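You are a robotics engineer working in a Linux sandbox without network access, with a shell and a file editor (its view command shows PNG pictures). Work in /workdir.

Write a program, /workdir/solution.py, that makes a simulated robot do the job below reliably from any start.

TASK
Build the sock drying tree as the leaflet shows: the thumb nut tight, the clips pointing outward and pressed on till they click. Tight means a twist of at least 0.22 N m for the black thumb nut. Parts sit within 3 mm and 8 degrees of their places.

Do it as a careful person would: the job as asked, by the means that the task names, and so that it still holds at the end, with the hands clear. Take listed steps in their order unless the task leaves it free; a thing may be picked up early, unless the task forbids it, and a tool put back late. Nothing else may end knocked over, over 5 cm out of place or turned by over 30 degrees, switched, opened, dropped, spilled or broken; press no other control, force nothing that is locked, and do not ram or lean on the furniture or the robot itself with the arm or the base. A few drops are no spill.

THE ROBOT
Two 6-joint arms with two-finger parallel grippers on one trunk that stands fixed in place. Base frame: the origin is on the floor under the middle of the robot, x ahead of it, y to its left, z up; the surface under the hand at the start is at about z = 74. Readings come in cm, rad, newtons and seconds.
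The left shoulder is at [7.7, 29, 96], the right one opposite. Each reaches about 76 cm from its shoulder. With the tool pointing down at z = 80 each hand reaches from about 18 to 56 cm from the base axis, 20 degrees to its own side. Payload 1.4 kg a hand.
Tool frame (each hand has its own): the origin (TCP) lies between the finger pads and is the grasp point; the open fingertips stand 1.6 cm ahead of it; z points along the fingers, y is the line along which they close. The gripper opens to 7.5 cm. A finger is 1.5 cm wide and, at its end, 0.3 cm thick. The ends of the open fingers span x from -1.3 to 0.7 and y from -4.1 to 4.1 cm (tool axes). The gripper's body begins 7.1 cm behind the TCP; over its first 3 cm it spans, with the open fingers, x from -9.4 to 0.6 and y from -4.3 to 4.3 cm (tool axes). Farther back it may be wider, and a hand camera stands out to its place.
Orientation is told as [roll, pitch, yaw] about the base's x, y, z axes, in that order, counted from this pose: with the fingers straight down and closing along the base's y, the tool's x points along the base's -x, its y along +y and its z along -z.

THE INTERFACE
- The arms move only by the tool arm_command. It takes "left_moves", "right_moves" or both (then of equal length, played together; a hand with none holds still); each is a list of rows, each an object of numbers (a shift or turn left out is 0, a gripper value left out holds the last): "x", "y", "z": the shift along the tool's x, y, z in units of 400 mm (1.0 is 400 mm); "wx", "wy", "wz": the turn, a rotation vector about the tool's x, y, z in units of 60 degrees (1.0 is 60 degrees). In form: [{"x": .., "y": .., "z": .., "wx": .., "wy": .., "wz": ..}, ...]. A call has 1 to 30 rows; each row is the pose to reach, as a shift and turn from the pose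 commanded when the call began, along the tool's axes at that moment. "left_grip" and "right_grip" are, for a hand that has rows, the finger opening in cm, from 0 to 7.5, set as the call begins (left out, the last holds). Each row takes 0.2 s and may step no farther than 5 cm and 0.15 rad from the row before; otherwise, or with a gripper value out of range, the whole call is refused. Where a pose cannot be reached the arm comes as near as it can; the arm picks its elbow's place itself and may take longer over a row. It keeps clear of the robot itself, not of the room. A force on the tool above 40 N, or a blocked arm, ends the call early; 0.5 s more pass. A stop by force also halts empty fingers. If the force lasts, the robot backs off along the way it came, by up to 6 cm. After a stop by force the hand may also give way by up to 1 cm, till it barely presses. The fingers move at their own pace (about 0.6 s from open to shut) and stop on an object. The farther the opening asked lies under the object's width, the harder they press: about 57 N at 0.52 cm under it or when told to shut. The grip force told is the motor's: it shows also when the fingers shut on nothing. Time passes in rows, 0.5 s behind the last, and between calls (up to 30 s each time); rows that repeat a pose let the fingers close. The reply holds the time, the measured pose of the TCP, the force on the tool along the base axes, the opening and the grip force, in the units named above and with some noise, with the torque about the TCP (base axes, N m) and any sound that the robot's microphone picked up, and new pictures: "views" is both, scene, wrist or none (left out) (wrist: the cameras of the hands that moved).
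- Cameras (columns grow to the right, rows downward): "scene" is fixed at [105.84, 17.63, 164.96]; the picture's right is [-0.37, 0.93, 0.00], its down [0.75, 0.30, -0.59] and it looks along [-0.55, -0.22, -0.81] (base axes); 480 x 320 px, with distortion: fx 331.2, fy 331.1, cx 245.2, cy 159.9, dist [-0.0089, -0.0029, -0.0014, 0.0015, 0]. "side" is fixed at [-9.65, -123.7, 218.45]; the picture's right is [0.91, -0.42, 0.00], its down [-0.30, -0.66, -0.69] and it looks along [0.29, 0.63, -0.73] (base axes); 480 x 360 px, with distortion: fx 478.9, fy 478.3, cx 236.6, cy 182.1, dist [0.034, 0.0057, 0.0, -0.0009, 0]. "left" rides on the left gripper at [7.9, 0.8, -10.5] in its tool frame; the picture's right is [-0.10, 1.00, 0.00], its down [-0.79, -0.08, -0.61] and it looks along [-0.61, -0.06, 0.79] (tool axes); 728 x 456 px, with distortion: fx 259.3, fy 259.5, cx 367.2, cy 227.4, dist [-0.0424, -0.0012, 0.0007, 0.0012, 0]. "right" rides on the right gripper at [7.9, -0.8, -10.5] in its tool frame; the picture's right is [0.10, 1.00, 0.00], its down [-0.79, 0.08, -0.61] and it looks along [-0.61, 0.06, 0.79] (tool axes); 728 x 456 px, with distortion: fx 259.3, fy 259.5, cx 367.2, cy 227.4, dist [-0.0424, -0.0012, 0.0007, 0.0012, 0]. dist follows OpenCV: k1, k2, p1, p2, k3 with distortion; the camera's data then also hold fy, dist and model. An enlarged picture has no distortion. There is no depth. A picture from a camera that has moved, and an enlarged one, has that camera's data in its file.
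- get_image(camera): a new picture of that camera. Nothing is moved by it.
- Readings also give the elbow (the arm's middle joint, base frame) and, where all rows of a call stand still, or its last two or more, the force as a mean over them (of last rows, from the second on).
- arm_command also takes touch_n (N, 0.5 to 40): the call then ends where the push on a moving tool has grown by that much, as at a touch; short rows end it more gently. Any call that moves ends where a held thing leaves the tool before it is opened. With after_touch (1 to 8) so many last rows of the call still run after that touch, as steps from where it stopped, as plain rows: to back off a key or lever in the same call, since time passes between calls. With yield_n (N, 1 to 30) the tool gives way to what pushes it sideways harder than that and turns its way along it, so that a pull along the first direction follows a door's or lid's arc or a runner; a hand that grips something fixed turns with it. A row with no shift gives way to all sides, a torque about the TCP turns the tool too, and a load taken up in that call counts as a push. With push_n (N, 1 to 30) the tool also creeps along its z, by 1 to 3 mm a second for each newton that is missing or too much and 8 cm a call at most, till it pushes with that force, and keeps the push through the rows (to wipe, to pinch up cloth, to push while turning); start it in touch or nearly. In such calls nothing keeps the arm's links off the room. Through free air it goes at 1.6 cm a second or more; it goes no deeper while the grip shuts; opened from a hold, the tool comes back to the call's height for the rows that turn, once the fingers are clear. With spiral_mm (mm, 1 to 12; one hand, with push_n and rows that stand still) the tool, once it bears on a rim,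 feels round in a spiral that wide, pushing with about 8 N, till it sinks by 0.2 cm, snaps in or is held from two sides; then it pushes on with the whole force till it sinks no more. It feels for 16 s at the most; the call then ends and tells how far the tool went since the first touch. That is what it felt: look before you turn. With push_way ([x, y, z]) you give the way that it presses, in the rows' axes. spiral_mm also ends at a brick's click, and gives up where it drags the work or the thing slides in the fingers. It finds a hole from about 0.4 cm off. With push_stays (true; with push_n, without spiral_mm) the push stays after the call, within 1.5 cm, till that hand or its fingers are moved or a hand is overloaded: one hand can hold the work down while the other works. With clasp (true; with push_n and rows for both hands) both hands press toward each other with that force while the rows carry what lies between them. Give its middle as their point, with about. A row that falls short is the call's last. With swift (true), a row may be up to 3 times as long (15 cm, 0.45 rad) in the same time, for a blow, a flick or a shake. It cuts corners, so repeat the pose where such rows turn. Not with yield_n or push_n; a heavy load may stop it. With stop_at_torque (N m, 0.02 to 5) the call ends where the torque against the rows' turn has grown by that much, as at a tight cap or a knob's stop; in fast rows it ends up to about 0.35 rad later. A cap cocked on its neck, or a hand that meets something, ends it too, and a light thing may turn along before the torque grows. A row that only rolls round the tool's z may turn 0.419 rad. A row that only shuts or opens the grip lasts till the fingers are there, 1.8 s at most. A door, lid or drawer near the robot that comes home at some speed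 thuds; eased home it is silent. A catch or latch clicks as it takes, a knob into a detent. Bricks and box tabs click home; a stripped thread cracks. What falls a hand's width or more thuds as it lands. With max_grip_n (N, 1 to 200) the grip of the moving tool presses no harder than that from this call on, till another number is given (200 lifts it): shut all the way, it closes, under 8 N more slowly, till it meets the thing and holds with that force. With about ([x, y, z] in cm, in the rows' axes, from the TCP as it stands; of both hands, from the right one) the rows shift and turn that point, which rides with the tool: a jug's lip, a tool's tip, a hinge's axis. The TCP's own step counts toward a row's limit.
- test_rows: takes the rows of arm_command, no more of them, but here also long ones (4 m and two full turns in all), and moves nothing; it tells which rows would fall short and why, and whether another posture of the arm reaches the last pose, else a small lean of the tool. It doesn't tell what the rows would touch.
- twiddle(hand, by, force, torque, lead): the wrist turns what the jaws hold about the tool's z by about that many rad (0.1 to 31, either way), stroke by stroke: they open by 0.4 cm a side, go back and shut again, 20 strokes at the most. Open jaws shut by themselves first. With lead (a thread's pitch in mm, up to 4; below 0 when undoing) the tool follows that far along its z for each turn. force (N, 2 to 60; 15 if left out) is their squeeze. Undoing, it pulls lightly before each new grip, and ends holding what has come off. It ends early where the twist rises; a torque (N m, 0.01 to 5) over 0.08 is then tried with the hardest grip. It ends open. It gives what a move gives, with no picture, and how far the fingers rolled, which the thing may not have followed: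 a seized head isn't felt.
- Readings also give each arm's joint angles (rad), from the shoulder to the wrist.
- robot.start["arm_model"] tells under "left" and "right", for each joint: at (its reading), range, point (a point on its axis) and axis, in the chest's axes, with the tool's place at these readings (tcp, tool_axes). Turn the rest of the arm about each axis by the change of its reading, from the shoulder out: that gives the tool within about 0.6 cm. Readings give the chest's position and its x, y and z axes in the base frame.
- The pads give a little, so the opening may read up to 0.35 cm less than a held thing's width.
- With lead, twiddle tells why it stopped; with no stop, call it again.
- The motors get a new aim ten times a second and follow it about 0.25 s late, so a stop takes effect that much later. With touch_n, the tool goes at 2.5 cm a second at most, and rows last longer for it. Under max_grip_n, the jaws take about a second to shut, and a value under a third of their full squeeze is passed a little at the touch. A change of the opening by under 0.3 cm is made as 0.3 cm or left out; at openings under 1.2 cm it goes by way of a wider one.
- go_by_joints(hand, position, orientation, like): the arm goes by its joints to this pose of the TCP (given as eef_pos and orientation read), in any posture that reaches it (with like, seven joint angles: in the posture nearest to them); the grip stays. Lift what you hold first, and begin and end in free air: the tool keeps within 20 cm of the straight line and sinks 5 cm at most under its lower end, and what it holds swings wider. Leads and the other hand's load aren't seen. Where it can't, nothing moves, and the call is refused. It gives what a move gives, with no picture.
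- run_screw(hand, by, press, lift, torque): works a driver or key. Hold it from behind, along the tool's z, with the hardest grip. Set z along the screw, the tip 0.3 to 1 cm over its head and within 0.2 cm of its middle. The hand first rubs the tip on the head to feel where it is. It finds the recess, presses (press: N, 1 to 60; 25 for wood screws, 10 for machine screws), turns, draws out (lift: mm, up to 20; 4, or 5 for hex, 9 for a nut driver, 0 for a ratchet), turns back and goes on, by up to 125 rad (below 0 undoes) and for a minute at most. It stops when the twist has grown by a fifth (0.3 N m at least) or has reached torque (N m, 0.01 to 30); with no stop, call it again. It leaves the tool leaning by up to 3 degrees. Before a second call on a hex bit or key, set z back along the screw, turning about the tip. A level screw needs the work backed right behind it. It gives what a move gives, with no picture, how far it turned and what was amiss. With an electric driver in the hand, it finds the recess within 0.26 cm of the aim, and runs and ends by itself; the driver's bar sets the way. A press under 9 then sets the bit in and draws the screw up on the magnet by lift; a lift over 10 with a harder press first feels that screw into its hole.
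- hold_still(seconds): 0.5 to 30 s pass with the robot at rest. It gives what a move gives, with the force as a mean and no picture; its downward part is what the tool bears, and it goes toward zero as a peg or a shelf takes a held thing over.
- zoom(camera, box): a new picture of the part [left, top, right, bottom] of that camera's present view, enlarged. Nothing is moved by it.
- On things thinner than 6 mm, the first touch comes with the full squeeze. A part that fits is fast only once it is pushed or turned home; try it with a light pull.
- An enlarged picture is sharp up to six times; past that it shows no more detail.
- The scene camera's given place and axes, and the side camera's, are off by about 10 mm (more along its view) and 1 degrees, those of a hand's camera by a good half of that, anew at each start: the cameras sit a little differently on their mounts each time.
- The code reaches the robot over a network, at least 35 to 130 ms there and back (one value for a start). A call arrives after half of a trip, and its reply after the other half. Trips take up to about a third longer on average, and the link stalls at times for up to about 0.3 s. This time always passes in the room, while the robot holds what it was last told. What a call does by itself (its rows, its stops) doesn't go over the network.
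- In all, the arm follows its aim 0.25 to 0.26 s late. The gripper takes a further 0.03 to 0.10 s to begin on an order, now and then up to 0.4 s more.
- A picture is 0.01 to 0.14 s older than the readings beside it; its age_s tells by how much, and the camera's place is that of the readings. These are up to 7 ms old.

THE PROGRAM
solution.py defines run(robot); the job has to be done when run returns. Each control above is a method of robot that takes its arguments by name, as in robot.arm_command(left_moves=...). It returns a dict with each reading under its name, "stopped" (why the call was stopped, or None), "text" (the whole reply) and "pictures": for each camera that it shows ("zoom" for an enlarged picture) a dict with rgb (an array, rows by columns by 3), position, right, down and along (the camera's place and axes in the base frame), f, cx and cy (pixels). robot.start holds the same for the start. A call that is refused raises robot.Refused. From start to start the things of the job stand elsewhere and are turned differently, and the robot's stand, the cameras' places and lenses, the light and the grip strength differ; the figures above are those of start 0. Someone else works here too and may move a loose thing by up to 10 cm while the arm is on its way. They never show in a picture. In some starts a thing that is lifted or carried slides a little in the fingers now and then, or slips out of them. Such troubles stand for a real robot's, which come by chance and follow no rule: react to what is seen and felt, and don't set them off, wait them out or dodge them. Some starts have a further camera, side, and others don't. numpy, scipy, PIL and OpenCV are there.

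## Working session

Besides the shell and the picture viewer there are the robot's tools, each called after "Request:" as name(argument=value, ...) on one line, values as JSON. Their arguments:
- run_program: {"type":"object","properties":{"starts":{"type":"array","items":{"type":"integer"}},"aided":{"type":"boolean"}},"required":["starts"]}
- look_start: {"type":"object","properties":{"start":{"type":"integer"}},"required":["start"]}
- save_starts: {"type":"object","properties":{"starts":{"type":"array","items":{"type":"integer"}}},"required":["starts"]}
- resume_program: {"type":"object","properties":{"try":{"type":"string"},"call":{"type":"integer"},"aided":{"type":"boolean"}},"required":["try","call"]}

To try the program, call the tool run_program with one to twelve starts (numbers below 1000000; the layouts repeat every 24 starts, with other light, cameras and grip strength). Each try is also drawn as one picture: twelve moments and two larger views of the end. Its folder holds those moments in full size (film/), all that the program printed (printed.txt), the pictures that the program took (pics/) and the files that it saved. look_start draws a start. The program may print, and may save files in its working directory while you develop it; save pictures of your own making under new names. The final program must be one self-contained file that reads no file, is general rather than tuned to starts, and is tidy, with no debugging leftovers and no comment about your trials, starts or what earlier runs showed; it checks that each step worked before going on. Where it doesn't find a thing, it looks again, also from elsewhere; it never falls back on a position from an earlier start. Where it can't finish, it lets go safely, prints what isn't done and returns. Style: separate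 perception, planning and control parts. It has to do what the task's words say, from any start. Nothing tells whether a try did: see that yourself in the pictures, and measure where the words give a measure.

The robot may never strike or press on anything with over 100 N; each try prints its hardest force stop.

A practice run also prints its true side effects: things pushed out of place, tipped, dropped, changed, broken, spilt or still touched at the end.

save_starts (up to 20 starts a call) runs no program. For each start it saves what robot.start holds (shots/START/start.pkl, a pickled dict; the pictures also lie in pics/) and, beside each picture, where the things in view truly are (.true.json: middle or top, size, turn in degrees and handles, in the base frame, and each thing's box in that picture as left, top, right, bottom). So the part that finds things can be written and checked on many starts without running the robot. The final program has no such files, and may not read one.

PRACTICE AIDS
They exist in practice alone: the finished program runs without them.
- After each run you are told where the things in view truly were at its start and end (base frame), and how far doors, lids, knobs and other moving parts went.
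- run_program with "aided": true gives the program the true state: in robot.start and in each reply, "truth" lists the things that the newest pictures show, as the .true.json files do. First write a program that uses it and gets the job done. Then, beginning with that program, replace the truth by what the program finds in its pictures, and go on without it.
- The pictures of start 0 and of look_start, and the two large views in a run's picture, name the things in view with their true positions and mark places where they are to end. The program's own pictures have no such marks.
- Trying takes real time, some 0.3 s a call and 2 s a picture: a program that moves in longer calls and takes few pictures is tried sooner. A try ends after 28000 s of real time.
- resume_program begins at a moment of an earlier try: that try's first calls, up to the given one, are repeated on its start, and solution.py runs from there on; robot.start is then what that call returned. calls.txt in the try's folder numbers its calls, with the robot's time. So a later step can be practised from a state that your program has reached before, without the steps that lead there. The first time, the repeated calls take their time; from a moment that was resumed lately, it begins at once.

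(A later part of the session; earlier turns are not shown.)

```bash
cd /workdir && cat src/h_plan.py
```

```text
# ======================================================================================
# Planning: grasps, places to put things down, and ways that keep clear
# ======================================================================================

@dataclass(eq=False)
class Grasp:
    tool: np.ndarray        # in the part's frame
    width: float
    opening: float
    cost: float
    exact: bool = True      # fit for mounting the part, not only for carrying it
    rise: float = 3.5       # length of the straight way down to it
    skew: float = 0.0       # how far the closing fingers turn the part
    margin: float = 0.3     # room that the hand needs

    @classmethod
    def of(cls, held):
        return cls(inverse(held.place), held.width, held.width + 1.5, 0, margin=-0.15)

    @classmethod
    def for_laying(cls, held):
        """As a part is held, but raised where the fingertips would meet the table before it does."""
        grasp = cls.of(held)
        lowest = apply(grasp.tool, hand_balls(held.width, 1)[:, :3])[:, 2].min()
        grasp.tool = shifted(grasp.tool, max(0, 0.1 - lowest) * UP)
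        return grasp

    @cached_property
    def closed(self):
        """The tool in the part's frame once the fingers have turned it."""
        return turned_about(self.tool, (0, 0, PAD), -self.skew * UP)


@dataclass
class Pick:
    hand: "Hand"
    thing: Thing
    grasp: Grasp
    cost: float


def pinch(at, lowest, yaw, pitch, roll=0.0):
    """The tool pose with the pads at a point seen from above and the fingertips at a height."""
    tool = tool_pose((0, 0, 0), yaw, pitch, roll)
    tips = apply(tool, [(x, 0, FINGER_TIP) for x in (-FINGER_FRONT, FINGER_FRONT)])
    pad = apply(tool, (0, 0, PAD))
    return shifted(tool, (at[0] - pad[0], at[1] - pad[1], lowest - tips[:, 2].min()))


@lru_cache
def grasps_of(kind):
    pitches, yaws, flips = np.arange(-45, 51, 5), np.arange(0, 360, 15) * DEG, (0, math.pi)

    def effort(pitch):
        return ((pitch - 3) / 18) ** 2

    if kind in (ARM, CLIP):
        spots, ends, lowest, width = ((3.7, 4.7), (1.6, 6.6), 0.35, 1.16) if kind is ARM else ((1.15,), (1.15, 3.2), 0.25, 1.25)
        found = [Grasp(pinch((x, 0), lowest, flip, pitch * DEG), width, 3.0, effort(pitch) + flip / 4 + 0.1 * k)
                 for k, x in enumerate(spots) for flip in flips for pitch in pitches if -10 <= pitch <= 30]
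        return found + [Grasp(pinch((x, 0), 0.25, flip + skew * DEG, pitch * DEG), width, 3 + abs(skew) / 25,
                              effort(pitch) + abs(skew) / 8 + abs(x - kind.middle[0]) / 2, False, skew=skew * DEG)
                        for x in (kind.middle[0], *ends) for skew in (-55, -40, -20, 0, 20, 40, 55) for flip in flips for pitch in pitches]
    lowest, width, steepest, rise = {STAND: (10.3, 1.57, -1, 9.0), DRIP: (1.2, 2.98, -1, 4.0), HUB: (2.25, 2.0, 25, 4.0),
                                     CLAMP: (0.72, 3.0, 25, 3.5), NUT: (0.55, 3.35, 0, 3.5)}[kind]
    found = [Grasp(pinch((0, 0), lowest, yaw, pitch * DEG), width, width + 2.2, effort(pitch), 0 <= pitch <= steepest, rise)
             for yaw in yaws for pitch in pitches]
    if kind is DRIP:
        found += [Grasp(upright((0, 0, 0), yaw) @ pinch((0, sign * 5.87), 0.6, 0, pitch * DEG), 0.27, 2.4, 2 * effort(pitch))
                  for yaw in yaws for sign in (1, -1) for pitch in pitches if -5 <= pitch <= 20]
    return found


class Planner:
    TRAVEL_MARGIN, RELEASE = 2.0, 0.8
    CANOPY = {STAND: 1.0, DRIP: 1.0, HUB: 1.0, ARM: 11.8, CLAMP: 11.8, NUT: 11.8, CLIP: 16.0}  # tree's radius at that step

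    def __init__(self, world, hands):
        self.world, self.hands = world, hands
        self.site = None        # the stand's place to be, while it is not yet there
        self.random = np.random.default_rng(0)

    def obstacles(self, hand, without=()):
        blocks = BODY + [block(pose((14, -42 * hand.side, 0)), 89, 140, 0, 22, 17)]
        if self.world.table is None:
            return blocks + [block(pose((60, 0, 0)), 0, TABLE + STUD_TOP, 0, 40, 90), block(pose((80, 0, 0)), 0, 106, 0, 20, 90)]
        if self.world.table.leaflet is not None:
            blocks += leaflet_blocks(self.world.table.leaflet)
        return blocks + [each for thing in self.world.things if thing not in without for each in thing.kind.blocks(thing.place)]

    def future_tree(self, kind):
        if self.site is None:
            return []
        return STAND.blocks(self.site) + [block(self.site, POST_TOP, POST_TOP + 2.5, self.CANOPY[kind])]

    def corridor(self):
        """The strip of table over which the stand will slide."""
        if self.site is None:
            return []
        start, end = self.world.loose(STAND)[0].place[:3, 3], self.site[:3, 3]
        return [block(upright((start + end) / 2, math.atan2(*(end - start)[1::-1])), 0, 5, 8.0, apart(start, end) / 2)]

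    @staticmethod
    def clearance(tools, balls, blocks):
        """For each tool pose, the least room between the balls and the blocks or the table."""
        centres = balls[:, :3] @ tools[:, :3, :3].swapaxes(1, 2) + tools[:, None, :3, 3]
        room = np.minimum(distances(centres, blocks).min(-1), centres[..., 2] - TABLE + 0.15)
        return (room - balls[:, 3]).min(-1)

    @staticmethod
    def balls(hand, opening, held=None):
        balls = hand_balls(round(opening, 1), hand.side)
        return np.vstack([balls, np.c_[apply(held.place, held.kind.probes), np.zeros(len(held.kind.probes))]]) if held else balls

    def strain(self, hand, tools, reserve=0.08):
        """Grows as the postures for these poses come near the arm's limits; infinite beyond them."""
        q = posture(tools, hand.side) - self.world.errors[hand.name][:6]
        room = np.minimum(q - JOINT_LOW, JOINT_HIGH - q)
        cost = (np.maximum(0.4 - room, 0) ** 2).sum(-1) * 20 + 0.2 * q[..., 5] ** 2
        return np.where((room > reserve).all(-1), cost, np.inf)

    def _line_strain(self, hand, tools, rise):
        return np.maximum(self.strain(hand, tools), self.strain(hand, shifted(tools, np.multiply.outer(rise, UP))))

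    def _line_clear(self, hand, tool, rise, opening, blocks, margin):
        tools = np.array([shifted(tool, height * UP) for height in np.linspace(0, rise, 2 + int(rise / 1.5))])
        return self.clearance(tools, self.balls(hand, opening), blocks).min() > margin

    def still_free(self, pick):
        hand, grasp = pick.hand, pick.grasp
        return self._line_clear(hand, pick.thing.place @ grasp.tool, grasp.rise, grasp.opening, self.obstacles(hand, [pick.thing]), 0.05)

    def picks(self, hand, kind, place, grasps, blocks):
        """The strain of each of the grasps that can be had on a part at a place."""
        strains = self._line_strain(hand, place @ np.array([grasp.tool for grasp in grasps]), [grasp.rise for grasp in grasps])
        return {grasp: strain for grasp, strain in zip(grasps, strains)
                if strain < np.inf and self._line_clear(hand, place @ grasp.tool, grasp.rise, grasp.opening, blocks, grasp.margin)}

    def best_seat(self, hand, seats, grasp, blocks):
        """The least straining seat, with that strain, that a part held in this way can be put on."""
        rise = seats[0].gates[0] + 1.0
        strains = self._line_strain(hand, np.array([seat.place for seat in seats]) @ grasp.tool, rise)
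        for k in np.argsort(strains)[:6]:
            if strains[k] < np.inf and self._line_clear(hand, seats[k].place @ grasp.tool, rise, grasp.width + self.RELEASE, blocks, grasp.margin):
                return seats[k], strains[k]
        return None, np.inf

    def tree_obstacles(self, hand, kind):
        """What the hand has to keep clear of while it mounts a part."""
        return self.obstacles(hand, self.world.mounted({CLIP: ARM, NUT: CLAMP}.get(kind)))

    def mountings(self, kind):
        """For each hand, the grasps with which it can mount the part, each with the strain of that."""
        grasps, found = [grasp for grasp in grasps_of(kind) if grasp.exact], {}
        seats = self.world.free_seats(kind)
        for hand in self.hands:
            blocks = self.tree_obstacles(hand, kind)
            strains = {grasp: self.best_seat(hand, seats, grasp, blocks)[1] if seats else 0.0 for grasp in grasps}
            found[hand] = {grasp: strain for grasp, strain in strains.items() if strain < np.inf}
        return found

    def direct(self, things, mountings):
        """The best way to take one of the things straight to a seat."""
        found = [Pick(hand, thing, grasp, strain + 2 * options[grasp] + 2 * grasp.cost)
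                 for hand, options in mountings.items() if options for thing in things
                 for grasp, strain in self.picks(hand, thing.kind, thing.place, list(options), self.obstacles(hand, [thing])).items()]
        return min(found, key=lambda pick: pick.cost, default=None)

    def in_the_path(self, thing):
        return thing.kind is not STAND and distances(apply(thing.place, thing.kind.probes), self.corridor()).min() < 1.5

    def in_the_way(self, thing):
        """Whether a part lies in the stand's path, or out of reach once the tree stands."""
        if self.in_the_path(thing):
            return True
        gone = [thing] + self.world.loose(STAND)
        for hand in self.hands:
            picks = self.picks(hand, thing.kind, thing.place, grasps_of(thing.kind), self.obstacles(hand, gone) + self.future_tree(thing.kind))
            if sum(strain + grasp.cost < 5 for grasp, strain in picks.items()) >= 3:
                return False
        return apart(thing.middle, self.site[:3, 3]) < 32

    def free_places(self, kind, without):
        """Places on the table with room for a part."""
        yaws = np.arange(0, 360, 20) * DEG
        spots = np.array([(x, y, TABLE) for x in np.arange(24, 62, 3.0) for y in np.arange(-66, 67, 3.0)])
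        turns = np.array([upright((0, 0, 0), yaw) @ pose((-kind.middle[0], 0, 0)) for yaw in yaws])
        places = shifted(np.tile(turns, (len(spots), 1, 1)), np.repeat(spots, len(turns), 0))
        outline = kind.probes[ConvexHull(kind.probes[:, :2]).vertices]
        points = np.vstack([outline, kind.middle]) @ places[:, :3, :3].swapaxes(1, 2) + places[:, None, :3, 3]
        room = distances(points, self.obstacles(self.hands[0], without) + self.corridor()).min((1, 2))
        room = np.minimum(room, self.world.table.from_edge(points).min(1) - 0.5)
        return places[room > 2.8], room[room > 2.8]

    def staging(self, thing, mountings):
        """The best way to take a part so as to lay it down where it can be taken for mounting."""
        picks = []
        for hand in self.hands:
            strains = self.picks(hand, thing.kind, thing.place, grasps_of(thing.kind), self.obstacles(hand, [thing]))
            picks += sorted((Pick(hand, thing, grasp, strain + grasp.cost) for grasp, strain in strains.items()), key=lambda pick: pick.cost)[:12]
        return self.resting_place(thing, picks, mountings)[0]

    def resting_place(self, thing, picks, mountings=None):
        """The best of the picks for laying the part down, and the place for that: one that serves the mountings."""
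        kind, ways = thing.kind, []
        places, room = self.free_places(kind, [thing])
        blocks = {hand: self.obstacles(hand, [thing]) for hand in self.hands}
        onward = np.maximum(5 - room, 0) * 0.5 + (self._onward_costs(kind, places, mountings) if mountings else 0)
        onward += np.linalg.norm(places[:, :2, 3] - thing.place[:2, 3], axis=1) / 25
        for pick in picks:
            costs = pick.cost + self._line_strain(pick.hand, places @ pick.grasp.closed, pick.grasp.rise) + onward
            ways += [(costs[k], pick, k) for k in np.argsort(costs)[:400] if costs[k] < np.inf]

        @lru_cache(maxsize=None)
        def serves(k):
            return not mountings or any(self.picks(hand, kind, places[k], list(options), blocks[hand] + self.future_tree(kind))
                                        for hand, options in mountings.items() if options)

        for cost, pick, k in sorted(ways, key=lambda way: way[0]):
            hand, grasp = pick.hand, pick.grasp
            if self._line_clear(hand, places[k] @ grasp.closed, grasp.rise, grasp.opening, blocks[hand], grasp.margin) and serves(k):
                return Pick(hand, thing, grasp, cost), places[k]
        return None, None

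    def _onward_costs(self, kind, places, mountings):
        costs = np.full(len(places), np.inf)
        for hand, options in mountings.items():
            for grasp in sorted(options, key=lambda each: each.cost + options[each])[:40]:
                costs = np.minimum(costs, self.strain(hand, places @ grasp.tool) + grasp.cost + options[grasp])
        tree = self.world.mounted(STAND)[0].place if self.site is None else self.site
        middles = places[:, :3, :3] @ kind.middle + places[:, :3, 3]
        return costs + np.maximum(self.CANOPY[kind] + 13 - np.linalg.norm(middles[:, :2] - tree[:2, 3], axis=1), 0)

    def drag(self, stand):
        """How to take the stand by its post, and the place as near to its site as that hand can slide it."""
        way = self.site[:3, 3] - stand.place[:3, 3]
        for share in (1, 0.75, 0.5, 0.3):
            goals = np.array([shifted(stand.place @ upright((0, 0, 0), yaw * DEG), share * way) for yaw in range(-40, 41, 10)])
            found = []
            for hand in self.hands:
                blocks = self.obstacles(hand, [stand])
                for grasp, strain in self.picks(hand, STAND, stand.place, grasps_of(STAND), self.obstacles(hand)).items():
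                    costs = strain + 0.3 * grasp.cost + self._line_strain(hand, goals @ grasp.tool, grasp.rise) + np.abs(np.linspace(-1, 1, 9))
                    if costs.min() < np.inf and self._line_clear(hand, goals[costs.argmin()] @ grasp.tool, grasp.rise, grasp.opening, blocks, 0):
                        found.append((Pick(hand, stand, grasp, costs.min()), goals[costs.argmin()]))
            if found:
                return min(found, key=lambda each: each[0].cost)
        return None, None

    def lookouts(self, point, hands, distances=(6, 9)):
        """Hands and tool poses, the best first and all from different sides, that show a point between the open fingers."""
        found = []
        for hand in hands:
            bearing = math.atan2(*(point - shoulder(hand.side))[1::-1])
            tools = np.array([tool_pose(point, bearing + yaw * DEG, pitch * DEG) @ pose((0, 0, -distance))
                              for yaw in range(-90, 91, 15) for pitch in (0, 10, 20, 30, 45) for distance in distances])
            costs = self.strain(hand, tools) + np.linalg.norm(tools[:, :3, 3] - point, axis=1) / 10 + 3 * (1 + tools[:, 2, 2])
            costs[self.clearance(tools, self.balls(hand, OPEN), self.obstacles(hand)) < self.TRAVEL_MARGIN] = np.inf
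            found += [(cost, hand, tool) for cost, tool in zip(costs, tools) if cost < np.inf]
        chosen = []
        for _, hand, tool in sorted(found, key=lambda each: each[0]):
            if all(tool[:3, 1] @ other[:3, 1] < math.cos(25 * DEG) for _, other in chosen):
                chosen.append((hand, tool))
        return chosen

    def stroke(self, nut):
        """The hand that can turn the nut farthest in one go, its grasp at the start of that, and the angle."""
        grasps, axis, found = [grasp for grasp in grasps_of(NUT) if grasp.exact], upright(nut.place[:3, 3]), []
        angles = np.arange(0, 230, 10) * DEG
        turned = np.array([axis @ upright((0, 0, 0), -angle) for angle in angles])
        for hand in self.hands:
            blocks = self.obstacles(hand, [nut, nut.seat.anchor])
            for grasp in self.picks(hand, NUT, axis, grasps, blocks):
                tools = turned @ grasp.tool
                free = (self.strain(hand, tools) < 3) & (self.clearance(tools, self.balls(hand, grasp.opening), blocks) > 0.3)
                found.append((hand, grasp, angles[max(np.cumprod(free).sum() - 1, 0)]))
        return max(found, key=lambda each: each[2], default=(None, None, 0))

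    def way_out(self, hand, least=0.0):
        """The pose straight above the tool at which the hand and its load are clear, as far as the arm reaches."""
        heights = np.arange(0, 20, 0.5)
        tools = shifted(np.tile(hand.tool, (len(heights), 1, 1)), heights[:, None] * UP)
        count = 1 + np.cumprod(self.strain(hand, tools[1:], 0.0) < np.inf).sum()
        room = self.clearance(tools, self.balls(hand, hand.width, hand.held), self.obstacles(hand))
        return tools[(np.minimum(room, 1.5) + 2 * np.minimum(heights, least) - 0.01 * heights)[:count].argmax()]

    def depth_below(self, hand):
        """How far the hand can sink before it or its load meets something."""
        depths = np.arange(0, 30, 0.25)
        tools = shifted(np.tile(hand.tool, (len(depths), 1, 1)), -depths[:, None] * UP)
        free = self.clearance(tools, self.balls(hand, hand.width, hand.held), self.obstacles(hand)) > 0.2
        return depths[np.argmin(free & np.isfinite(posture(tools, hand.side)).all(1))]

    def viewpoint(self, hand, eyes, entry, anchor):
        """A tool pose near the entry from which the anchor shows well past the hand and its load."""
        tools = np.array([shifted(entry, entry[:3, :2] @ (back, aside) * (1, 1, 0) + up * UP) for back in (-3, 0, 3, 6)
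                          for aside in (-13, -8, -4, 0, 4, 8, 13) for up in (0.5, 3)])
        usable = (self.strain(hand, tools) < np.inf) & (self.clearance(tools, self.balls(hand, hand.width, hand.held), self.obstacles(hand)) > 1.0)
        points = apply(anchor.place, anchor.kind.probes)

        def worth(tool):
            lens = eyes.lens(hand, tool)
            shown = lens.shows(lens.pixels(points)) & lens.unhidden(points, eyes.blockers(hand, anchor, tool))
            return shown.mean() - 0.03 * norm(tool[:3, 3] - entry[:3, 3])

        return max(tools[usable], key=worth, default=entry)

    def route(self, hand, goal):
        """Postures from where the hand is to the goal posture, with room to spare between them."""
        balls, blocks = self.balls(hand, max(hand.width, hand.opening), hand.held), np.array(self.obstacles(hand))
        errors = self.world.joint_errors(hand.name, hand.q)
        ends = np.array([hand.q, goal])
        end_tools = forward(ends + errors, hand.side)
        end_room = self.clearance(end_tools, balls, blocks)

        def free(postures):
            tools = forward(postures + errors, hand.side)
            gone = np.linalg.norm(tools[:, None, :3, 3] - end_tools[:, :3, 3], axis=-1)
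            return self.clearance(tools, balls, blocks) > np.minimum(self.TRAVEL_MARGIN, (end_room + 0.2 * gone - 0.15).min(1))

        def open_between(a, b):
            return free(np.linspace(a, b, 3 + int(np.abs(b - a) @ (45, 45, 30, 25, 20, 12) / 1.5))).all()

        if open_between(*ends):
            return list(ends)
        lifted = posture(np.array([shifted(tool, h * UP) for tool in end_tools for h in (2, 5, 9, 14, 19)]), hand.side) - errors
        for scatter, count in ((0.2, 120), (0.35, 200), (0.5, 300)):
            noise = self.random.normal(0, scatter, (count, 6)) * (0.8, 1, 1, 0.6, 0.2, 0.8) - (0, 0.6 * scatter, 0, 0, 0, 0)
            noise[:, 3] -= noise[:, 1] + noise[:, 2]
            nodes = np.vstack([lifted, ends[0] + self.random.uniform(-0.1, 1.1, (count, 1)) * (ends[1] - ends[0]) + noise])
            nodes = nodes[((nodes > JOINT_LOW + 0.06) & (nodes < JOINT_HIGH - 0.06)).all(1)]
            nodes = np.vstack([ends, nodes[free(nodes)]])
            way = self._shortest(nodes, forward(nodes, hand.side), open_between)
            if way:
                return way
        return None

    @staticmethod
    def _shortest(nodes, tools, open_between):
        """From the first node to the second; a link is only checked once the shortest way runs over it."""
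        marks = np.c_[tools[:, :3, 3], 12 * tools[:, :3, 2], 6 * tools[:, :3, 0]]
        lengths, checked = np.linalg.norm(marks[:, None] - marks, axis=-1) + 1, set()
        for _ in range(500):
            before = dijkstra(lengths, indices=0, return_predecessors=True)[1]
            way = [1]
            while way[-1] > 0:
                way.append(before[way[-1]])
            if way[-1] < 0:
                return None
            for a, b in zip(way, way[1:]):
                if (a, b) not in checked and not open_between(nodes[a], nodes[b]):
                    lengths[a, b] = lengths[b, a] = np.inf
                    break
                checked.add((a, b))
            else:
                return list(nodes[way[::-1]])
        return None
```

```bash
cd /workdir && cat src/i_hand.py
```

```text
# ======================================================================================
# Control: one arm with its gripper
# ======================================================================================

class Trouble(Exception):
    """A step went wrong in a way that another try may mend."""


@dataclass
class Held:
    kind: Kind
    width: float
    expected: np.ndarray    # its place in the tool frame, as it was taken or first measured
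    place: np.ndarray       # and as last seen
    measured: bool = False


class Hand:
    """Moves the true tool pose.

    The joints are soft and stick: each trails its aim by its friction and by a bias that is learnt. For fine
    moves the aim is shaken, less and less, which leaves the joints in the middle of their friction's range.
    """

    SHAKE = np.array([10, 27, -22, 15, -12, 12]) * 1e-3

    def __init__(self, robot, world, name):
        self.robot, self.world, self.name, self.side = robot, world, name, SIDES[name]
        self.held, self.q, self.heard = None, posture(self.read_tool(robot.start, name), self.side), ""
        self.given_mount = world.mounts[name]
        self._note(robot.start)
        self.aim, self.opening, self.aim_known = self.q.copy(), self.width, True
        self.bias = np.zeros(6)

    @staticmethod
    def read_tool(reply, name):
        return pose(reply[name + "_eef_pos"], Rotation.from_euler("xyz", reply[name + "_orientation"]).as_rotvec()) @ FINGERS_DOWN

    @property
    def tool(self):
        return self.world.tool(self.name, self.q)

    @property
    def load(self):
        """The place of the held part."""
        return self.tool @ self.held.place

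    def _note_tool(self, reading):
        q = posture(reading, self.side)
        if np.isfinite(q).all():
            self.world.arm_moved(self.name, np.abs(q - self.q).max())
            self.q = q

    def note_camera(self, reading):
        self._note_tool(reading @ inverse(self.given_mount))

    def _note(self, reply):
        self._note_tool(self.read_tool(reply, self.name))
        self.width, self.torque = reply[self.name + "_grip_width"], np.array(reply[self.name + "_torque"])
        self.force = np.array(reply.get(self.name + "_mean force", reply[self.name + "_force"]))  # dev
        self.heard += "".join(line for line in reply["text"].splitlines() if line.startswith("heard"))

    def _call(self, control, **arguments):
        DEV.call()  # dev
        try:
            reply = control(**arguments)
        except self.robot.Refused as refusal:
            raise Trouble(f"the {self.name} arm refused a move: {refusal}") from refusal
        self._note(reply)
        DEV.reply(self, reply)  # dev
        return reply

    def _send(self, aims, opening):
        """Plays a list of aims, with rows added where they lie too far apart."""
        rows, last, options = [], self.aim, {}
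        for aim in aims:
            step = between(forward(last, self.side), forward(aim, self.side))
            rows += list(np.linspace(last, aim, 2 + int(max(norm(step[:3]) / 4.2, norm(step[3:]) / 0.135)))[1:])
            last = aim
        if opening is not None:
            self.opening = options[self.name + "_grip"] = float(opening)
        for first in range(0, len(rows), 30):
            chunk = np.clip(rows[first:first + 30], JOINT_LOW - (0, 0, 0.1, 0, 0, 0), JOINT_HIGH)
            steps = inverse(forward(self.aim, self.side)) @ forward(chunk, self.side)
            moves = [dict(zip(("x", "y", "z", "wx", "wy", "wz"), np.r_[T[:3, 3] / 40, turn_of(T) / (60 * DEG)].tolist())) for T in steps]
            reply = self._call(self.robot.arm_command, **{self.name + "_moves": moves}, **options)
            self.aim = chunk[-1]
            if reply["stopped"] or "out of reach" in reply["text"]:
                self.aim, self.aim_known = self.q.copy(), False
                raise Trouble(f"the {self.name} arm was stopped: {reply['stopped'] or 'out of reach'}")
            if self.held and self.width < 0.4 * self.held.width - 0.02:
                kind, self.held = self.held.kind, None
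                raise Trouble(f"the {kind.name} slipped out of the {self.name} hand")

    def readings_for(self, tool):
        true = posture(tool, self.side)
        if not np.isfinite(true).all():
            raise Trouble(f"the {self.name} arm can't reach a pose")
        return true - self.world.joint_errors(self.name, true)

    def _push_offset(self, q, force):
        """The part of the aim that makes the tool push with a force."""
        return jacobian(q, self.side, forward(q, self.side)[:3, 3])[:3].T @ force / 100 / STIFFNESS

    def follow(self, postures, opening=None, force=None, learn=0.25, shake=None):
        """Takes the readings through the postures, pushing with a force if one is given."""
        aims, passed, sense = [], self.q, np.zeros(6)
        for k, q in enumerate(postures):
            moving = np.abs(q - passed) > 2e-3
            sense, passed = np.where(moving, np.sign(q - passed), sense), np.where(moving, q, passed)
            aim = q + self.bias + (sense * FRICTION_LAG if shake is None else (-1) ** k * shake[k] * self.SHAKE)
            aims.append(aim if force is None else aim + self._push_offset(q, force))
        self._send(aims, opening)
        DEV.follow(self, postures[-1], shake)  # dev
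        if force is None and self.aim_known:
            self.bias += learn * np.clip(postures[-1] - self.q, -0.015, 0.015)

    def travel(self, corners, opening=None):
        pace, postures = 2.2 if self.held else 3.4, []
        for a, b in zip(corners, corners[1:]):
            step = between(forward(a, self.side), forward(b, self.side))
            postures += list(np.linspace(a, b, 2 + int(max(norm(step[:3]) / pace, norm(step[3:]) / 0.11)))[1:])
        before = postures[-2] if len(postures) > 1 else corners[0]
        self.follow(postures[:-1] + [before + share * (postures[-1] - before) for share in (0.6, 0.9, 1)], opening)

    def glide(self, goal, pace=0.5, start=None, **options):
        """Takes the tool along a straight line."""
        start = self.tool if start is None else start
        step = between(start, goal)
        count = 1 + int(max(norm(step[:3]) / pace, norm(step[3:]) / 0.08))
        self.follow([self.readings_for(nudged(start, step * k / count)) for k in range(1, count + 1)], **options)

    def ease(self, goal, start=None, rows=28, **options):
        """A short and exact straight move."""
        start = self.tool if start is None else start
        step, shares = between(start, goal), np.linspace(0, 1, rows)
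        postures = [self.readings_for(nudged(start, step * min(1, share / 0.65))) for share in shares]
        self.follow(postures, shake=np.r_[np.linspace(1, 0.12, rows - 1), 0], **options)

    def swing(self, axis, hold, first, last, **options):
        """Takes the tool, whose pose is given in an upright frame, round that frame's axis from one angle to another."""
        angles = np.linspace(first, last, 2 + int(abs(last - first) / 0.131))[1:]
        self.follow([self.readings_for(axis @ upright((0, 0, 0), angle) @ hold) for angle in angles], **options)

    def settle(self, goal, point, tolerance):
        """Brings a point of the tool to its place in the goal pose."""
        for _ in range(4):
            self.ease(goal, learn=0.6)
            miss = apply(goal, point) - apply(self.tool, point)
            DEV.note("settle", miss * 10, between(self.tool, goal)[3:] / DEG)  # dev
            if norm(miss * (1, 1, 0.5)) < tolerance:
                break

    def grip(self, opening):
        """Opens or shuts the fingers with the arm slack where it is."""
        rows = 2 + int(abs(opening - self.width) / 2.5)
        self._send([self.q + self.bias] * rows, opening)

    def reset_aim(self):
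        """A stop of either arm leaves the aim unknown; this sets it anew. The hand must be in free air."""
        tool = forward(self.q, self.side)
        angles = Rotation.from_matrix((tool @ FINGERS_DOWN)[:3, :3]).as_euler("xyz")
        aim = self.q.copy()
        self._call(self.robot.go_by_joints, hand=self.name, position=tool[:3, 3].tolist(), orientation=angles.tolist())
        self.aim, self.aim_known = aim, True
```

```bash
cd /workdir && cat src/j_job.py
```

```text
# ======================================================================================
# The job
# ======================================================================================

class Job:
    PARKED = (35, 22, 100, 0, 10)                                                   # bearing, radius, height, yaw, pitch
    SURVEY = ((-25, 20, 98, 30, 0), (-25, 34, 98, 60, 10), (-22, 42, 105, 5, 28), (20, 34, 98, -60, 10),
              (0, 34, 98, 30, 10), (0, 34, 98, 60, 10), (20, 41, 102, 30, 20))
    SITE = np.array([35.6, 3.0, TABLE])                                             # where the hands reach all of the tree
    NUDGED = ((0.7, 0.7, 0), np.array([0, 0, 8]) * DEG)
    PLAY = ((0.03, 0.03, 0.01), np.array([0.3, 0.3, 2.5]) * DEG)
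    ASKEW = ((0.3, 0.3, 0.3), np.array([5, 5, 8]) * DEG)
    STAND_LIFT, STAND_PULL = 13.0, 3.5
    NUT_TOUCH, NUT_TORQUE = 0.11, 0.35                                              # N m beyond the arm's own friction
    MOST_TROUBLES = 25

    def __init__(self, robot):
        start = robot.start
        self.world = World({name: inverse(Hand.read_tool(start, name)) @ camera_pose(start["pictures"][name]) for name in SIDES})
        self.hands = [Hand(robot, self.world, name) for name in SIDES]
        self.eyes, self.planner = Eyes(robot, self.world), Planner(self.world, self.hands)
        self.active = None              # the hand that is not parked
        self.hexagon_known = self.nut_tight = self.troubled = False

    # ---- getting about

    @staticmethod
    def station(hand, bearing, radius, height, yaw, pitch):
        """A pose given from the hand's shoulder, with angles in degrees that count outward."""
        position = shoulder(hand.side) * (1, 1, 0) + radius * heading(hand.side * bearing * DEG) + height * UP
        return tool_pose(position, hand.side * (bearing + yaw) * DEG, pitch * DEG)

    def travel(self, hand, tool, opening=None):
        if self.active not in (None, hand):
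            self.park(self.active)
        self.active = hand
        if opening is not None and opening > hand.opening:
            hand.opening = opening
        way = self.planner.route(hand, hand.readings_for(tool))
        if way is None and opening is not None and hand.width < opening - 0.5:
            hand.opening = hand.width
            self.travel(hand, tool)
            hand.grip(opening)
        elif way is None:
            raise Trouble(f"the {hand.name} hand found no free way")
        else:
            hand.travel(way, opening)

    def park(self, hand):
        self.active = hand
        self.travel(hand, self.station(hand, *self.PARKED))
        self.active = None

    # ---- looking

    def survey(self):
        shots = []
        for hand in self.hands:
            self.park(hand)
        for hand in self.hands:
            for k, station in enumerate(self.SURVEY):
                self.travel(hand, self.station(hand, *station), OPEN)
                picture = self.eyes.wide_picture(hand)
                shots.append((hand, hand.q, picture))
                self.eyes.gains[hand.name] = colour_gain([shot[2] for shot in shots if shot[0] is hand])
                if k == 0:
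                    self.eyes.sight_fingers(hand)
                    hand.grip(2.5)
                    self.eyes.sight_fingers(hand)
                    hand.grip(OPEN)
                self.eyes.glance(hand, picture, again=3)
        self.eyes.map_table(shots)
        DEV.world(self)  # dev

    def search(self, kind):
        """The loose parts of a kind; if none is known, looks over the table till one shows."""
        for hand, station in itertools.product(self.hands, self.SURVEY):
            if self.world.loose(kind):
                break
            self.travel(hand, self.station(hand, *station), OPEN)
            self.eyes.glance(hand)
        if not self.world.loose(kind):
            raise Trouble(f"no {kind.name} is to be seen")
        return self.world.loose(kind)

    def measure_hexagon(self):
        """Turns the stand's frame so that it has the flats of the hexagon where the hub has those of its bore."""
        stand, yaws, scores = self.world.mounted(STAND)[0], np.arange(60) * DEG, 0
        for hand, tool in self.planner.lookouts(apply(stand.place, (POST_TOP + 2) * UP), [self.active or self.hands[0]])[:3]:
            self.travel(hand, tool, OPEN)
            if self.eyes.sight(hand, stand, move=self.NUDGED):
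                scores = scores + self.eyes.hex_scores(hand, stand, yaws)
        if np.ptp(scores) == 0:
            raise Trouble("the stand's hexagon did not show")
        DEV.log("hexagon", np.argmax(scores), np.round(scores[::3], 1))  # dev
        stand.place = stand.place @ upright((0, 0, 0), yaws[np.argmax(scores)] - yaw_of(stand.place))
        self.hexagon_known = True

    # ---- handling

    def approach(self, pick):
        """Takes the open hand over a loose thing, for a fresh look at it and at what lies round it."""
        hand, thing, grasp, kind = pick.hand, pick.thing, pick.grasp, pick.thing.kind
        DEV.log("grasp", kind.name, hand.name, thing.middle, "cost", pick.cost, "pitch", 180 - tilt_of(grasp.tool) / DEG, "skew", grasp.skew / DEG)  # dev
        self.travel(hand, shifted(thing.place @ grasp.tool, grasp.rise * UP), grasp.opening)
        self.eyes.glance(hand)
        if thing not in self.world.things or not self.eyes.sight(hand, thing, move=self.NUDGED):
            if thing in self.world.things:
                self.world.things.remove(thing)
            raise Trouble(f"the {kind.name} is not where it was seen")
        if not self.planner.still_free(pick):
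            raise Trouble(f"the way to the {kind.name} is no longer free")

    def close_on(self, pick):
        hand, thing, grasp, kind = pick.hand, pick.thing, pick.grasp, pick.thing.kind
        goal = thing.place @ grasp.tool
        if apart(hand.tool[:3, 3], goal[:3, 3]) > 0.3:
            hand.glide(shifted(goal, grasp.rise * UP))
        hand.glide(shifted(goal, 0.8 * UP))
        hand.settle(goal, (0, 0, PAD), 0.12)
        miss = apply(inverse(goal), hand.tool[:3, 3]) * (1, 0, 1)
        hand.grip(0)
        DEV.log("gripped", hand.width, "of", grasp.width)  # dev
        if not -0.4 < hand.width - grasp.width < 0.3 or hand.width < 0.4 * grasp.width - 0.02:
            hand.grip(grasp.opening)
            self.world.doubt(thing, *self.NUDGED)
            raise Trouble(f"the fingers did not close well on the {kind.name}")
        self.world.things.remove(thing)
        place = shifted(inverse(grasp.closed), -miss)
        hand.held = Held(kind, grasp.width, place, place)

    def take(self, pick):
        self.approach(pick)
        self.close_on(pick)
        pick.hand.glide(self.planner.way_out(pick.hand, pick.grasp.rise), pace=0.8)
        self.check_load(pick.hand)

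    def check_load(self, hand):
        if not self.eyes.sight_held(hand):
            raise Trouble(f"the {hand.held.kind.name} doesn't show in the {hand.name} hand")

    def let_go(self, hand, opening, rise, seat=None):
        """Opens the fingers, draws them up, and returns the thing that they held."""
        thing = self.world.add(hand.held.kind, seat.place if seat else hand.load, (0.15, 0.15, 0.1), np.array([1, 1, 3]) * DEG, seat)
        hand.held = None
        hand.grip(opening)
        hand.glide(self.planner.way_out(hand, rise))
        return thing

    def put_down(self, hand):
        """Lays the held part on the table, if possible where it can be taken for mounting."""
        kind = hand.held.kind
        for _ in range(3):
            grasp, ghost = Grasp.for_laying(hand.held), Thing(kind, hand.load, None)
            picks = [Pick(hand, ghost, grasp, 0)]
            place = self.planner.resting_place(ghost, picks, self.planner.mountings(kind))[1]
            place = self.planner.resting_place(ghost, picks)[1] if place is None else place
            if place is None:
                break
            DEV.log("put down", kind.name, apply(place, kind.middle), yaw_of(place) / DEG)  # dev
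            self.travel(hand, shifted(place @ grasp.tool, grasp.rise * UP))
            self.eyes.glance(hand)
            self.eyes.sight_held(hand)
            goal = place @ Grasp.for_laying(hand.held).tool
            if distances(apply(place, kind.probes), self.planner.obstacles(hand)).min() > 1.5:
                hand.glide(shifted(goal, 0.8 * UP))
                hand.ease(goal, rows=16, force=-1.0 * UP)
                return self.look_after(hand, self.let_go(hand, grasp.opening, grasp.rise))
        raise Trouble(f"there is no room to lay the {kind.name} down")

    def look_after(self, hand, thing):
        """Measures a thing that has just been left on the table."""
        self.world.things.remove(thing)
        thing = self.world.add(thing.kind, upright((*thing.place[:2, 3], TABLE), yaw_of(thing.place)), (0.3, 0.3, 0.01), np.array([0.05, 0.05, 4]) * DEG)
        self.eyes.sight(hand, thing, move=self.NUDGED)

    # ---- the stand

    def set_up_stand(self):
        """One step towards having the stand at its site: clears a part out of its way, or slides it there."""
        stand, planner = self.search(STAND)[0], self.planner
        if planner.site is None:
            planner.site = upright(self.SITE * (1, math.copysign(1, self.search(NUT)[0].middle[1]), 1))
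        if apart(stand.middle, planner.site[:3, 3]) < 1.2:
            planner.site, stand.mounted = None, True
            return
        hindering = [thing for thing in self.world.loose() if thing is not stand and planner.in_the_way(thing)]
        picks = [pick for thing in hindering if (pick := planner.staging(thing, planner.mountings(thing.kind)))]
        if picks:
            pick = min(picks, key=lambda each: each.cost)
            self.take(pick)
            self.put_down(pick.hand)
        else:
            self.slide_stand(stand)

    def slide_stand(self, stand):
        """The stand is too heavy to lift, so the hand takes most of its weight and slides it."""
        pick, goal = self.planner.drag(stand)
        if pick is None:
            raise Trouble("neither hand can slide the stand")
        hand, known = pick.hand, self.world.loose()
        self.approach(pick)
        if any(self.planner.in_the_path(thing) for thing in self.world.loose() if thing not in known):
            raise Trouble("a part has come into the stand's path")
        self.close_on(pick)
        start, end = hand.tool, goal @ pick.grasp.tool
        hand.glide(start, force=self.STAND_LIFT / 2 * UP)
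        for attempt in range(4):
            way = (goal[:3, 3] - hand.load[:3, 3]) * (1, 1, 0)
            DEV.log("slide", hand.load[:3, 3], "tilt", tilt_of(hand.load) / DEG, "way", way, hand.force)  # dev
            if norm(way) < 0.5:
                break
            end = shifted(end, way * (attempt > 0))
            hand.glide(end, pace=0.6, start=start, force=self.STAND_LIFT * UP + self.STAND_PULL * way / norm(way))
            start = end
        level = upright((*hand.load[:2, 3], TABLE), yaw_of(hand.load)) @ pick.grasp.tool
        hand.glide(level, start=level, force=self.STAND_LIFT / 2 * UP)
        hand.glide(level, start=level, learn=0)
        self.look_after(hand, self.let_go(hand, OPEN, pick.grasp.rise))

    # ---- mounting

    def advance(self, kind):
        """Mounts a part of this kind, or else lays one where it can be taken for that."""
        if kind is HUB and not self.hexagon_known:
            self.measure_hexagon()
        things, mountings = self.search(kind), self.planner.mountings(kind)
        things = [thing for thing in things if thing.place[2, 3] > TABLE + 1] or things
        pick = self.planner.direct(things, mountings)
        if pick:
            self.take(pick)
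            return self.mount(pick.hand)
        picks = [pick for thing in things if (pick := self.planner.staging(thing, mountings))]
        if not picks:
            raise Trouble(f"no hand can bring the {kind.name} to its place")
        pick = min(picks, key=lambda each: each.cost)
        self.take(pick)
        self.put_down(pick.hand)

    @staticmethod
    def over(hand, seat, height):
        """The tool pose that holds the part so high over its seat."""
        return shifted(seat.place, height * seat.place[:3, 2]) @ inverse(hand.held.place)

    def sight_anchor(self, hand, seat, move=None):
        """Measures what a part goes on. All but the stand have play, and may have been turned by a touch."""
        if seat.anchor.kind is not STAND:
            self.world.doubt(seat.anchor, *self.PLAY)
        return self.eyes.sight(hand, seat.anchor, move=moved)

    def height_over(self, hand, seat):
        """Measures the held part and what it goes on; returns how high it is over its seat."""
        seen = self.sight_anchor(hand, seat)
        self.check_load(hand)
        DEV.log("offset", seat.miss(hand.load)[:3], seat.miss(hand.load)[3:] / DEG, seen)  # dev
        return seat.miss(hand.load)[2]

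    def mount(self, hand):
        kind, world, planner = hand.held.kind, self.world, self.planner
        seat, strain = planner.best_seat(hand, world.free_seats(kind), Grasp.of(hand.held), planner.tree_obstacles(hand, kind))
        if seat is None:
            raise Trouble(f"the {kind.name} can't be mounted as it is held")
        DEV.log("mount", kind.name, hand.name, seat.place[:3, 3], yaw_of(seat.place) / DEG, "strain", strain)  # dev
        self.travel(hand, planner.viewpoint(hand, self.eyes, self.over(hand, seat, seat.gates[0] + 2), seat.anchor))
        if not self.sight_anchor(hand, seat, self.NUDGED):
            raise Trouble(f"the {seat.anchor.kind.name} is not where it was seen")
        self.check_load(hand)
        self.travel(hand, self.over(hand, seat, seat.gates[0] + 1.2))
        for gate in seat.gates:
            self.pass_gate(hand, seat, gate)
        self.lower_home(hand, seat)
        if kind is CLIP:
            self.press_till_click(hand, seat)
        self.confirm(hand, self.let_go(hand, hand.held.width + planner.RELEASE, 3.5, seat))

    def line_up(self, hand, seat, gate, aside):
        """Brings the bore just over what it has to find, and returns the tool pose for that."""
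        hand.glide(self.over(hand, seat, gate + 0.8), pace=0.4)
        foot = hand.held.place[:3, 3]
        for _ in range(3):
            hand.settle(shifted(self.over(hand, seat, gate + 0.5), aside), foot, 0.1)
            self.height_over(hand, seat)
            if apart(hand.load[:3, 3] - aside, apply(seat.place, gate * UP)) < 0.25:
                break
        return shifted(self.over(hand, seat, gate + 0.5), aside)

    def pass_gate(self, hand, seat, gate):
        aside = np.zeros(3)
        for attempt in range(8):
            start = self.line_up(hand, seat, gate, aside)
            hand.ease(shifted(start, -1.4 * UP), start, force=-1.0 * UP)
            excess = self.height_over(hand, seat) - gate
            if excess < -0.45:
                return
            ray = hand.load[:3, 3] - self.eyes.lens(hand).eye
            aside = ray * (1, 1, 0) * np.clip(excess, -0.25, 0.25) / ray[2] + 0.1 * (attempt > 1) * heading(2.4 * attempt)
            DEV.log("stuck", gate, excess, aside)  # dev
        raise Trouble(f"the {hand.held.kind.name} doesn't go on")

    def lower_home(self, hand, seat):
        """Takes a part that is past all gates down to its seat, and turns it straight there."""
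        kind = hand.held.kind
        rest = THREAD if kind is NUT else 0
        if seat.miss(hand.load)[2] > 1.5:
            hand.glide(self.over(hand, seat, 0.8), pace=0.3, learn=0)
        for force, skew in ((1.5, 1.5), (3.0, 2.0), (3.0, 3.0), (5.0, 5.0)):
            hand.ease(self.over(hand, seat, rest), force=-force * UP)
            if self.height_over(hand, seat) < rest + 0.25 and (kind not in (ARM, CLIP) or abs(seat.miss(hand.load)[5]) < skew * DEG):
                return
        raise Trouble(f"the {kind.name} doesn't go all the way down")

    def press_till_click(self, hand, seat):
        home, hand.heard = self.over(hand, seat, 0), ""
        for force in range(6, 33, 2):
            hand.follow([hand.readings_for(home)] * 2, force=-force * UP)
            DEV.log("press", force, hand.force, hand.tool[:3, 3] - home[:3, 3], hand.heard)  # dev
            if "snap" in hand.heard or "click" in hand.heard:
                break
        for share in (0.5, 0.1):
            hand.follow([hand.readings_for(home)] * 2, force=-share * force * UP)
        if not ("snap" in hand.heard or "click" in hand.heard):
            raise Trouble("the clip did not click")

    def confirm(self, hand, thing):
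        """Checks, from other sides too if need be, that a part that has just been let go of is on its seat."""
        seat, seen = thing.seat, False
        for _, tool in [(hand, None)] + self.planner.lookouts(apply(seat.place, thing.kind.middle), [hand])[:2]:
            if tool is not None:
                self.travel(hand, tool, OPEN)
            self.sight_anchor(hand, seat)
            seen = self.eyes.sight(hand, thing, move=self.ASKEW) or seen
            DEV.log("confirm", thing.kind.name, seen, seat.miss(thing.place)[:3] * 10, seat.miss(thing.place)[3:] / DEG)  # dev
            if seen and thing.sits:
                return
            self.world.doubt(thing, *self.PLAY)
        if not seen:
            self.world.things.remove(thing)
        elif thing.kind is not CLIP:
            thing.mounted, thing.seat = False, None
        raise Trouble(f"the {thing.kind.name} doesn't sit right")

    # ---- the nut

    def tighten(self):
        """Screws the nut down, stroke by stroke, till it takes the torque."""
        nut, idle = self.world.mounted(NUT)[0], []
        hand, grasp, sweep = self.planner.stroke(nut)
        DEV.log("stroke", hand.name, sweep)  # dev
        if sweep < 0.5:
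            raise Trouble("neither hand can turn the nut")
        self.travel(hand, shifted(upright(nut.place[:3, 3]) @ grasp.tool, grasp.rise * UP), grasp.opening)
        axis = self.sight_nut(hand, nut)
        hand.glide(shifted(axis @ grasp.tool, 0.8 * UP))
        for _ in range(math.ceil(1.6 * THREAD / PITCH * 2 * math.pi / sweep)):
            hand.settle(axis @ grasp.tool, (0, 0, PAD), 0.15)
            hand.grip(0)
            if abs(hand.width - grasp.width) > 0.45:
                raise Trouble("the fingers did not close well on the nut")
            turned, tight = self.turn_nut(hand, axis, sweep, idle)
            hand.grip(grasp.opening)
            hand.swing(axis, grasp.tool, -turned, 0, learn=0)
            axis = self.sight_nut(hand, nut)
            if tight and nut.seat.miss(nut.place)[2] > 0.3:
                raise Trouble("the nut binds before it is down")
            if tight:
                self.nut_tight = True
                return hand.glide(shifted(hand.tool, grasp.rise * UP))
        raise Trouble("the nut doesn't get tight")

    def sight_nut(self, hand, nut):
        self.world.doubt(nut, (0.05, 0.05, 0.1), np.zeros(3))
        self.eyes.sight(hand, nut, move=self.NUDGED)
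        DEV.log("nut", nut.seat.miss(nut.place)[:3])  # dev
        return upright(nut.place[:3, 3])

    def turn_nut(self, hand, axis, sweep, idle):
        """One stroke; returns its angle and whether the nut is tight. `idle` gathers angles and twists of free running."""
        hold, turned, twists = inverse(axis) @ hand.tool, 0.0, [0.0]
        while turned < sweep - 0.05:
            bears = twists[-1] > self.NUT_TOUCH
            step = min(0.06 if bears or not turned else 0.26, sweep - turned)
            hand.swing(axis, hold, -turned, -turned - step, force=-(6.0 if bears else 1.5) * UP)
            turned += step
            twists.append(hand.torque[2] - np.median([twist for angle, twist in idle if abs(angle - turned) < 0.4] or [0.06]))
            DEV.log("turn", turned, hand.torque[2], twists[-1])  # dev
            if twists[-1] < self.NUT_TOUCH:
                idle.append((turned, hand.torque[2]))
            elif np.mean(twists[-2:]) > self.NUT_TORQUE:
                return turned, True
        return turned, False

    # ---- the whole

    def recover(self):
        """Gets the working hand clear and empty."""
        hand = self.active or self.hands[0]
        if hand.held and hand.held.kind is STAND:
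            self.look_after(hand, self.let_go(hand, OPEN, 1.0))
        elif not hand.held and hand.opening < hand.width - 0.1:
            hand.grip(min(OPEN, hand.width + self.planner.RELEASE))
        hand.glide(self.planner.way_out(hand), learn=0)
        if not all(each.aim_known for each in self.hands):
            for each in self.hands:
                each.reset_aim()
        if hand.held:
            self.put_down(hand)
        self.troubled = False

    def next_step(self):
        if self.troubled:
            return self.recover
        if self.world.table is None:
            return self.survey
        if not self.world.mounted(STAND):
            return self.set_up_stand
        if self.world.mounted(NUT) and not self.nut_tight:
            return self.tighten
        return next((partial(self.advance, kind) for kind in MOUNTS if len(self.world.mounted(kind)) < kind.count), None)

    def build(self):
        troubles = 0
        while (step := self.next_step()) and troubles < self.MOST_TROUBLES:
            DEV.checkpoint(self)  # dev
            try:
                step()
            except Trouble as trouble:
                print(f"Trying again: {trouble}.")
                DEV.trouble(self, trouble)  # dev
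                troubles, self.troubled = troubles + 1, True
        self.withdraw()
        DEV.world(self)  # dev
        print("\n".join(self.faults()) or "The sock drying tree is built.")

    def withdraw(self):
        """Leaves both hands empty and clear, as far as that can be done."""
        for hand in sorted(self.hands, key=lambda each: each is not self.active):
            for action in (self.unload, self.park):
                try:
                    action(hand)
                except Trouble as trouble:
                    print(f"While withdrawing: {trouble}.")

    def unload(self, hand):
        """Lets go of a part on whatever is under it."""
        if hand.held:
            hand.glide(shifted(hand.tool, -self.planner.depth_below(hand) * UP), learn=0)
            self.let_go(hand, min(OPEN, hand.width + 1.5), 3.5)

    def faults(self):
        counts = {kind: sum(thing.seat is None or thing.sits for thing in self.world.mounted(kind)) for kind in KINDS}
        found = [f"Not done: {kind.name}, {count} of {kind.count} in place." for kind, count in counts.items() if count < kind.count]
        return found + ["Not done: the thumb nut is not tight."] * (not self.nut_tight)


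def run(robot):
    robot = DEV.begin(robot)  # dev
    job = Job(robot)
    DEV.restore(job)  # dev
    with DEV.guard():  # dev
        job.build()  # dev
    return  # dev
    job.build()
```

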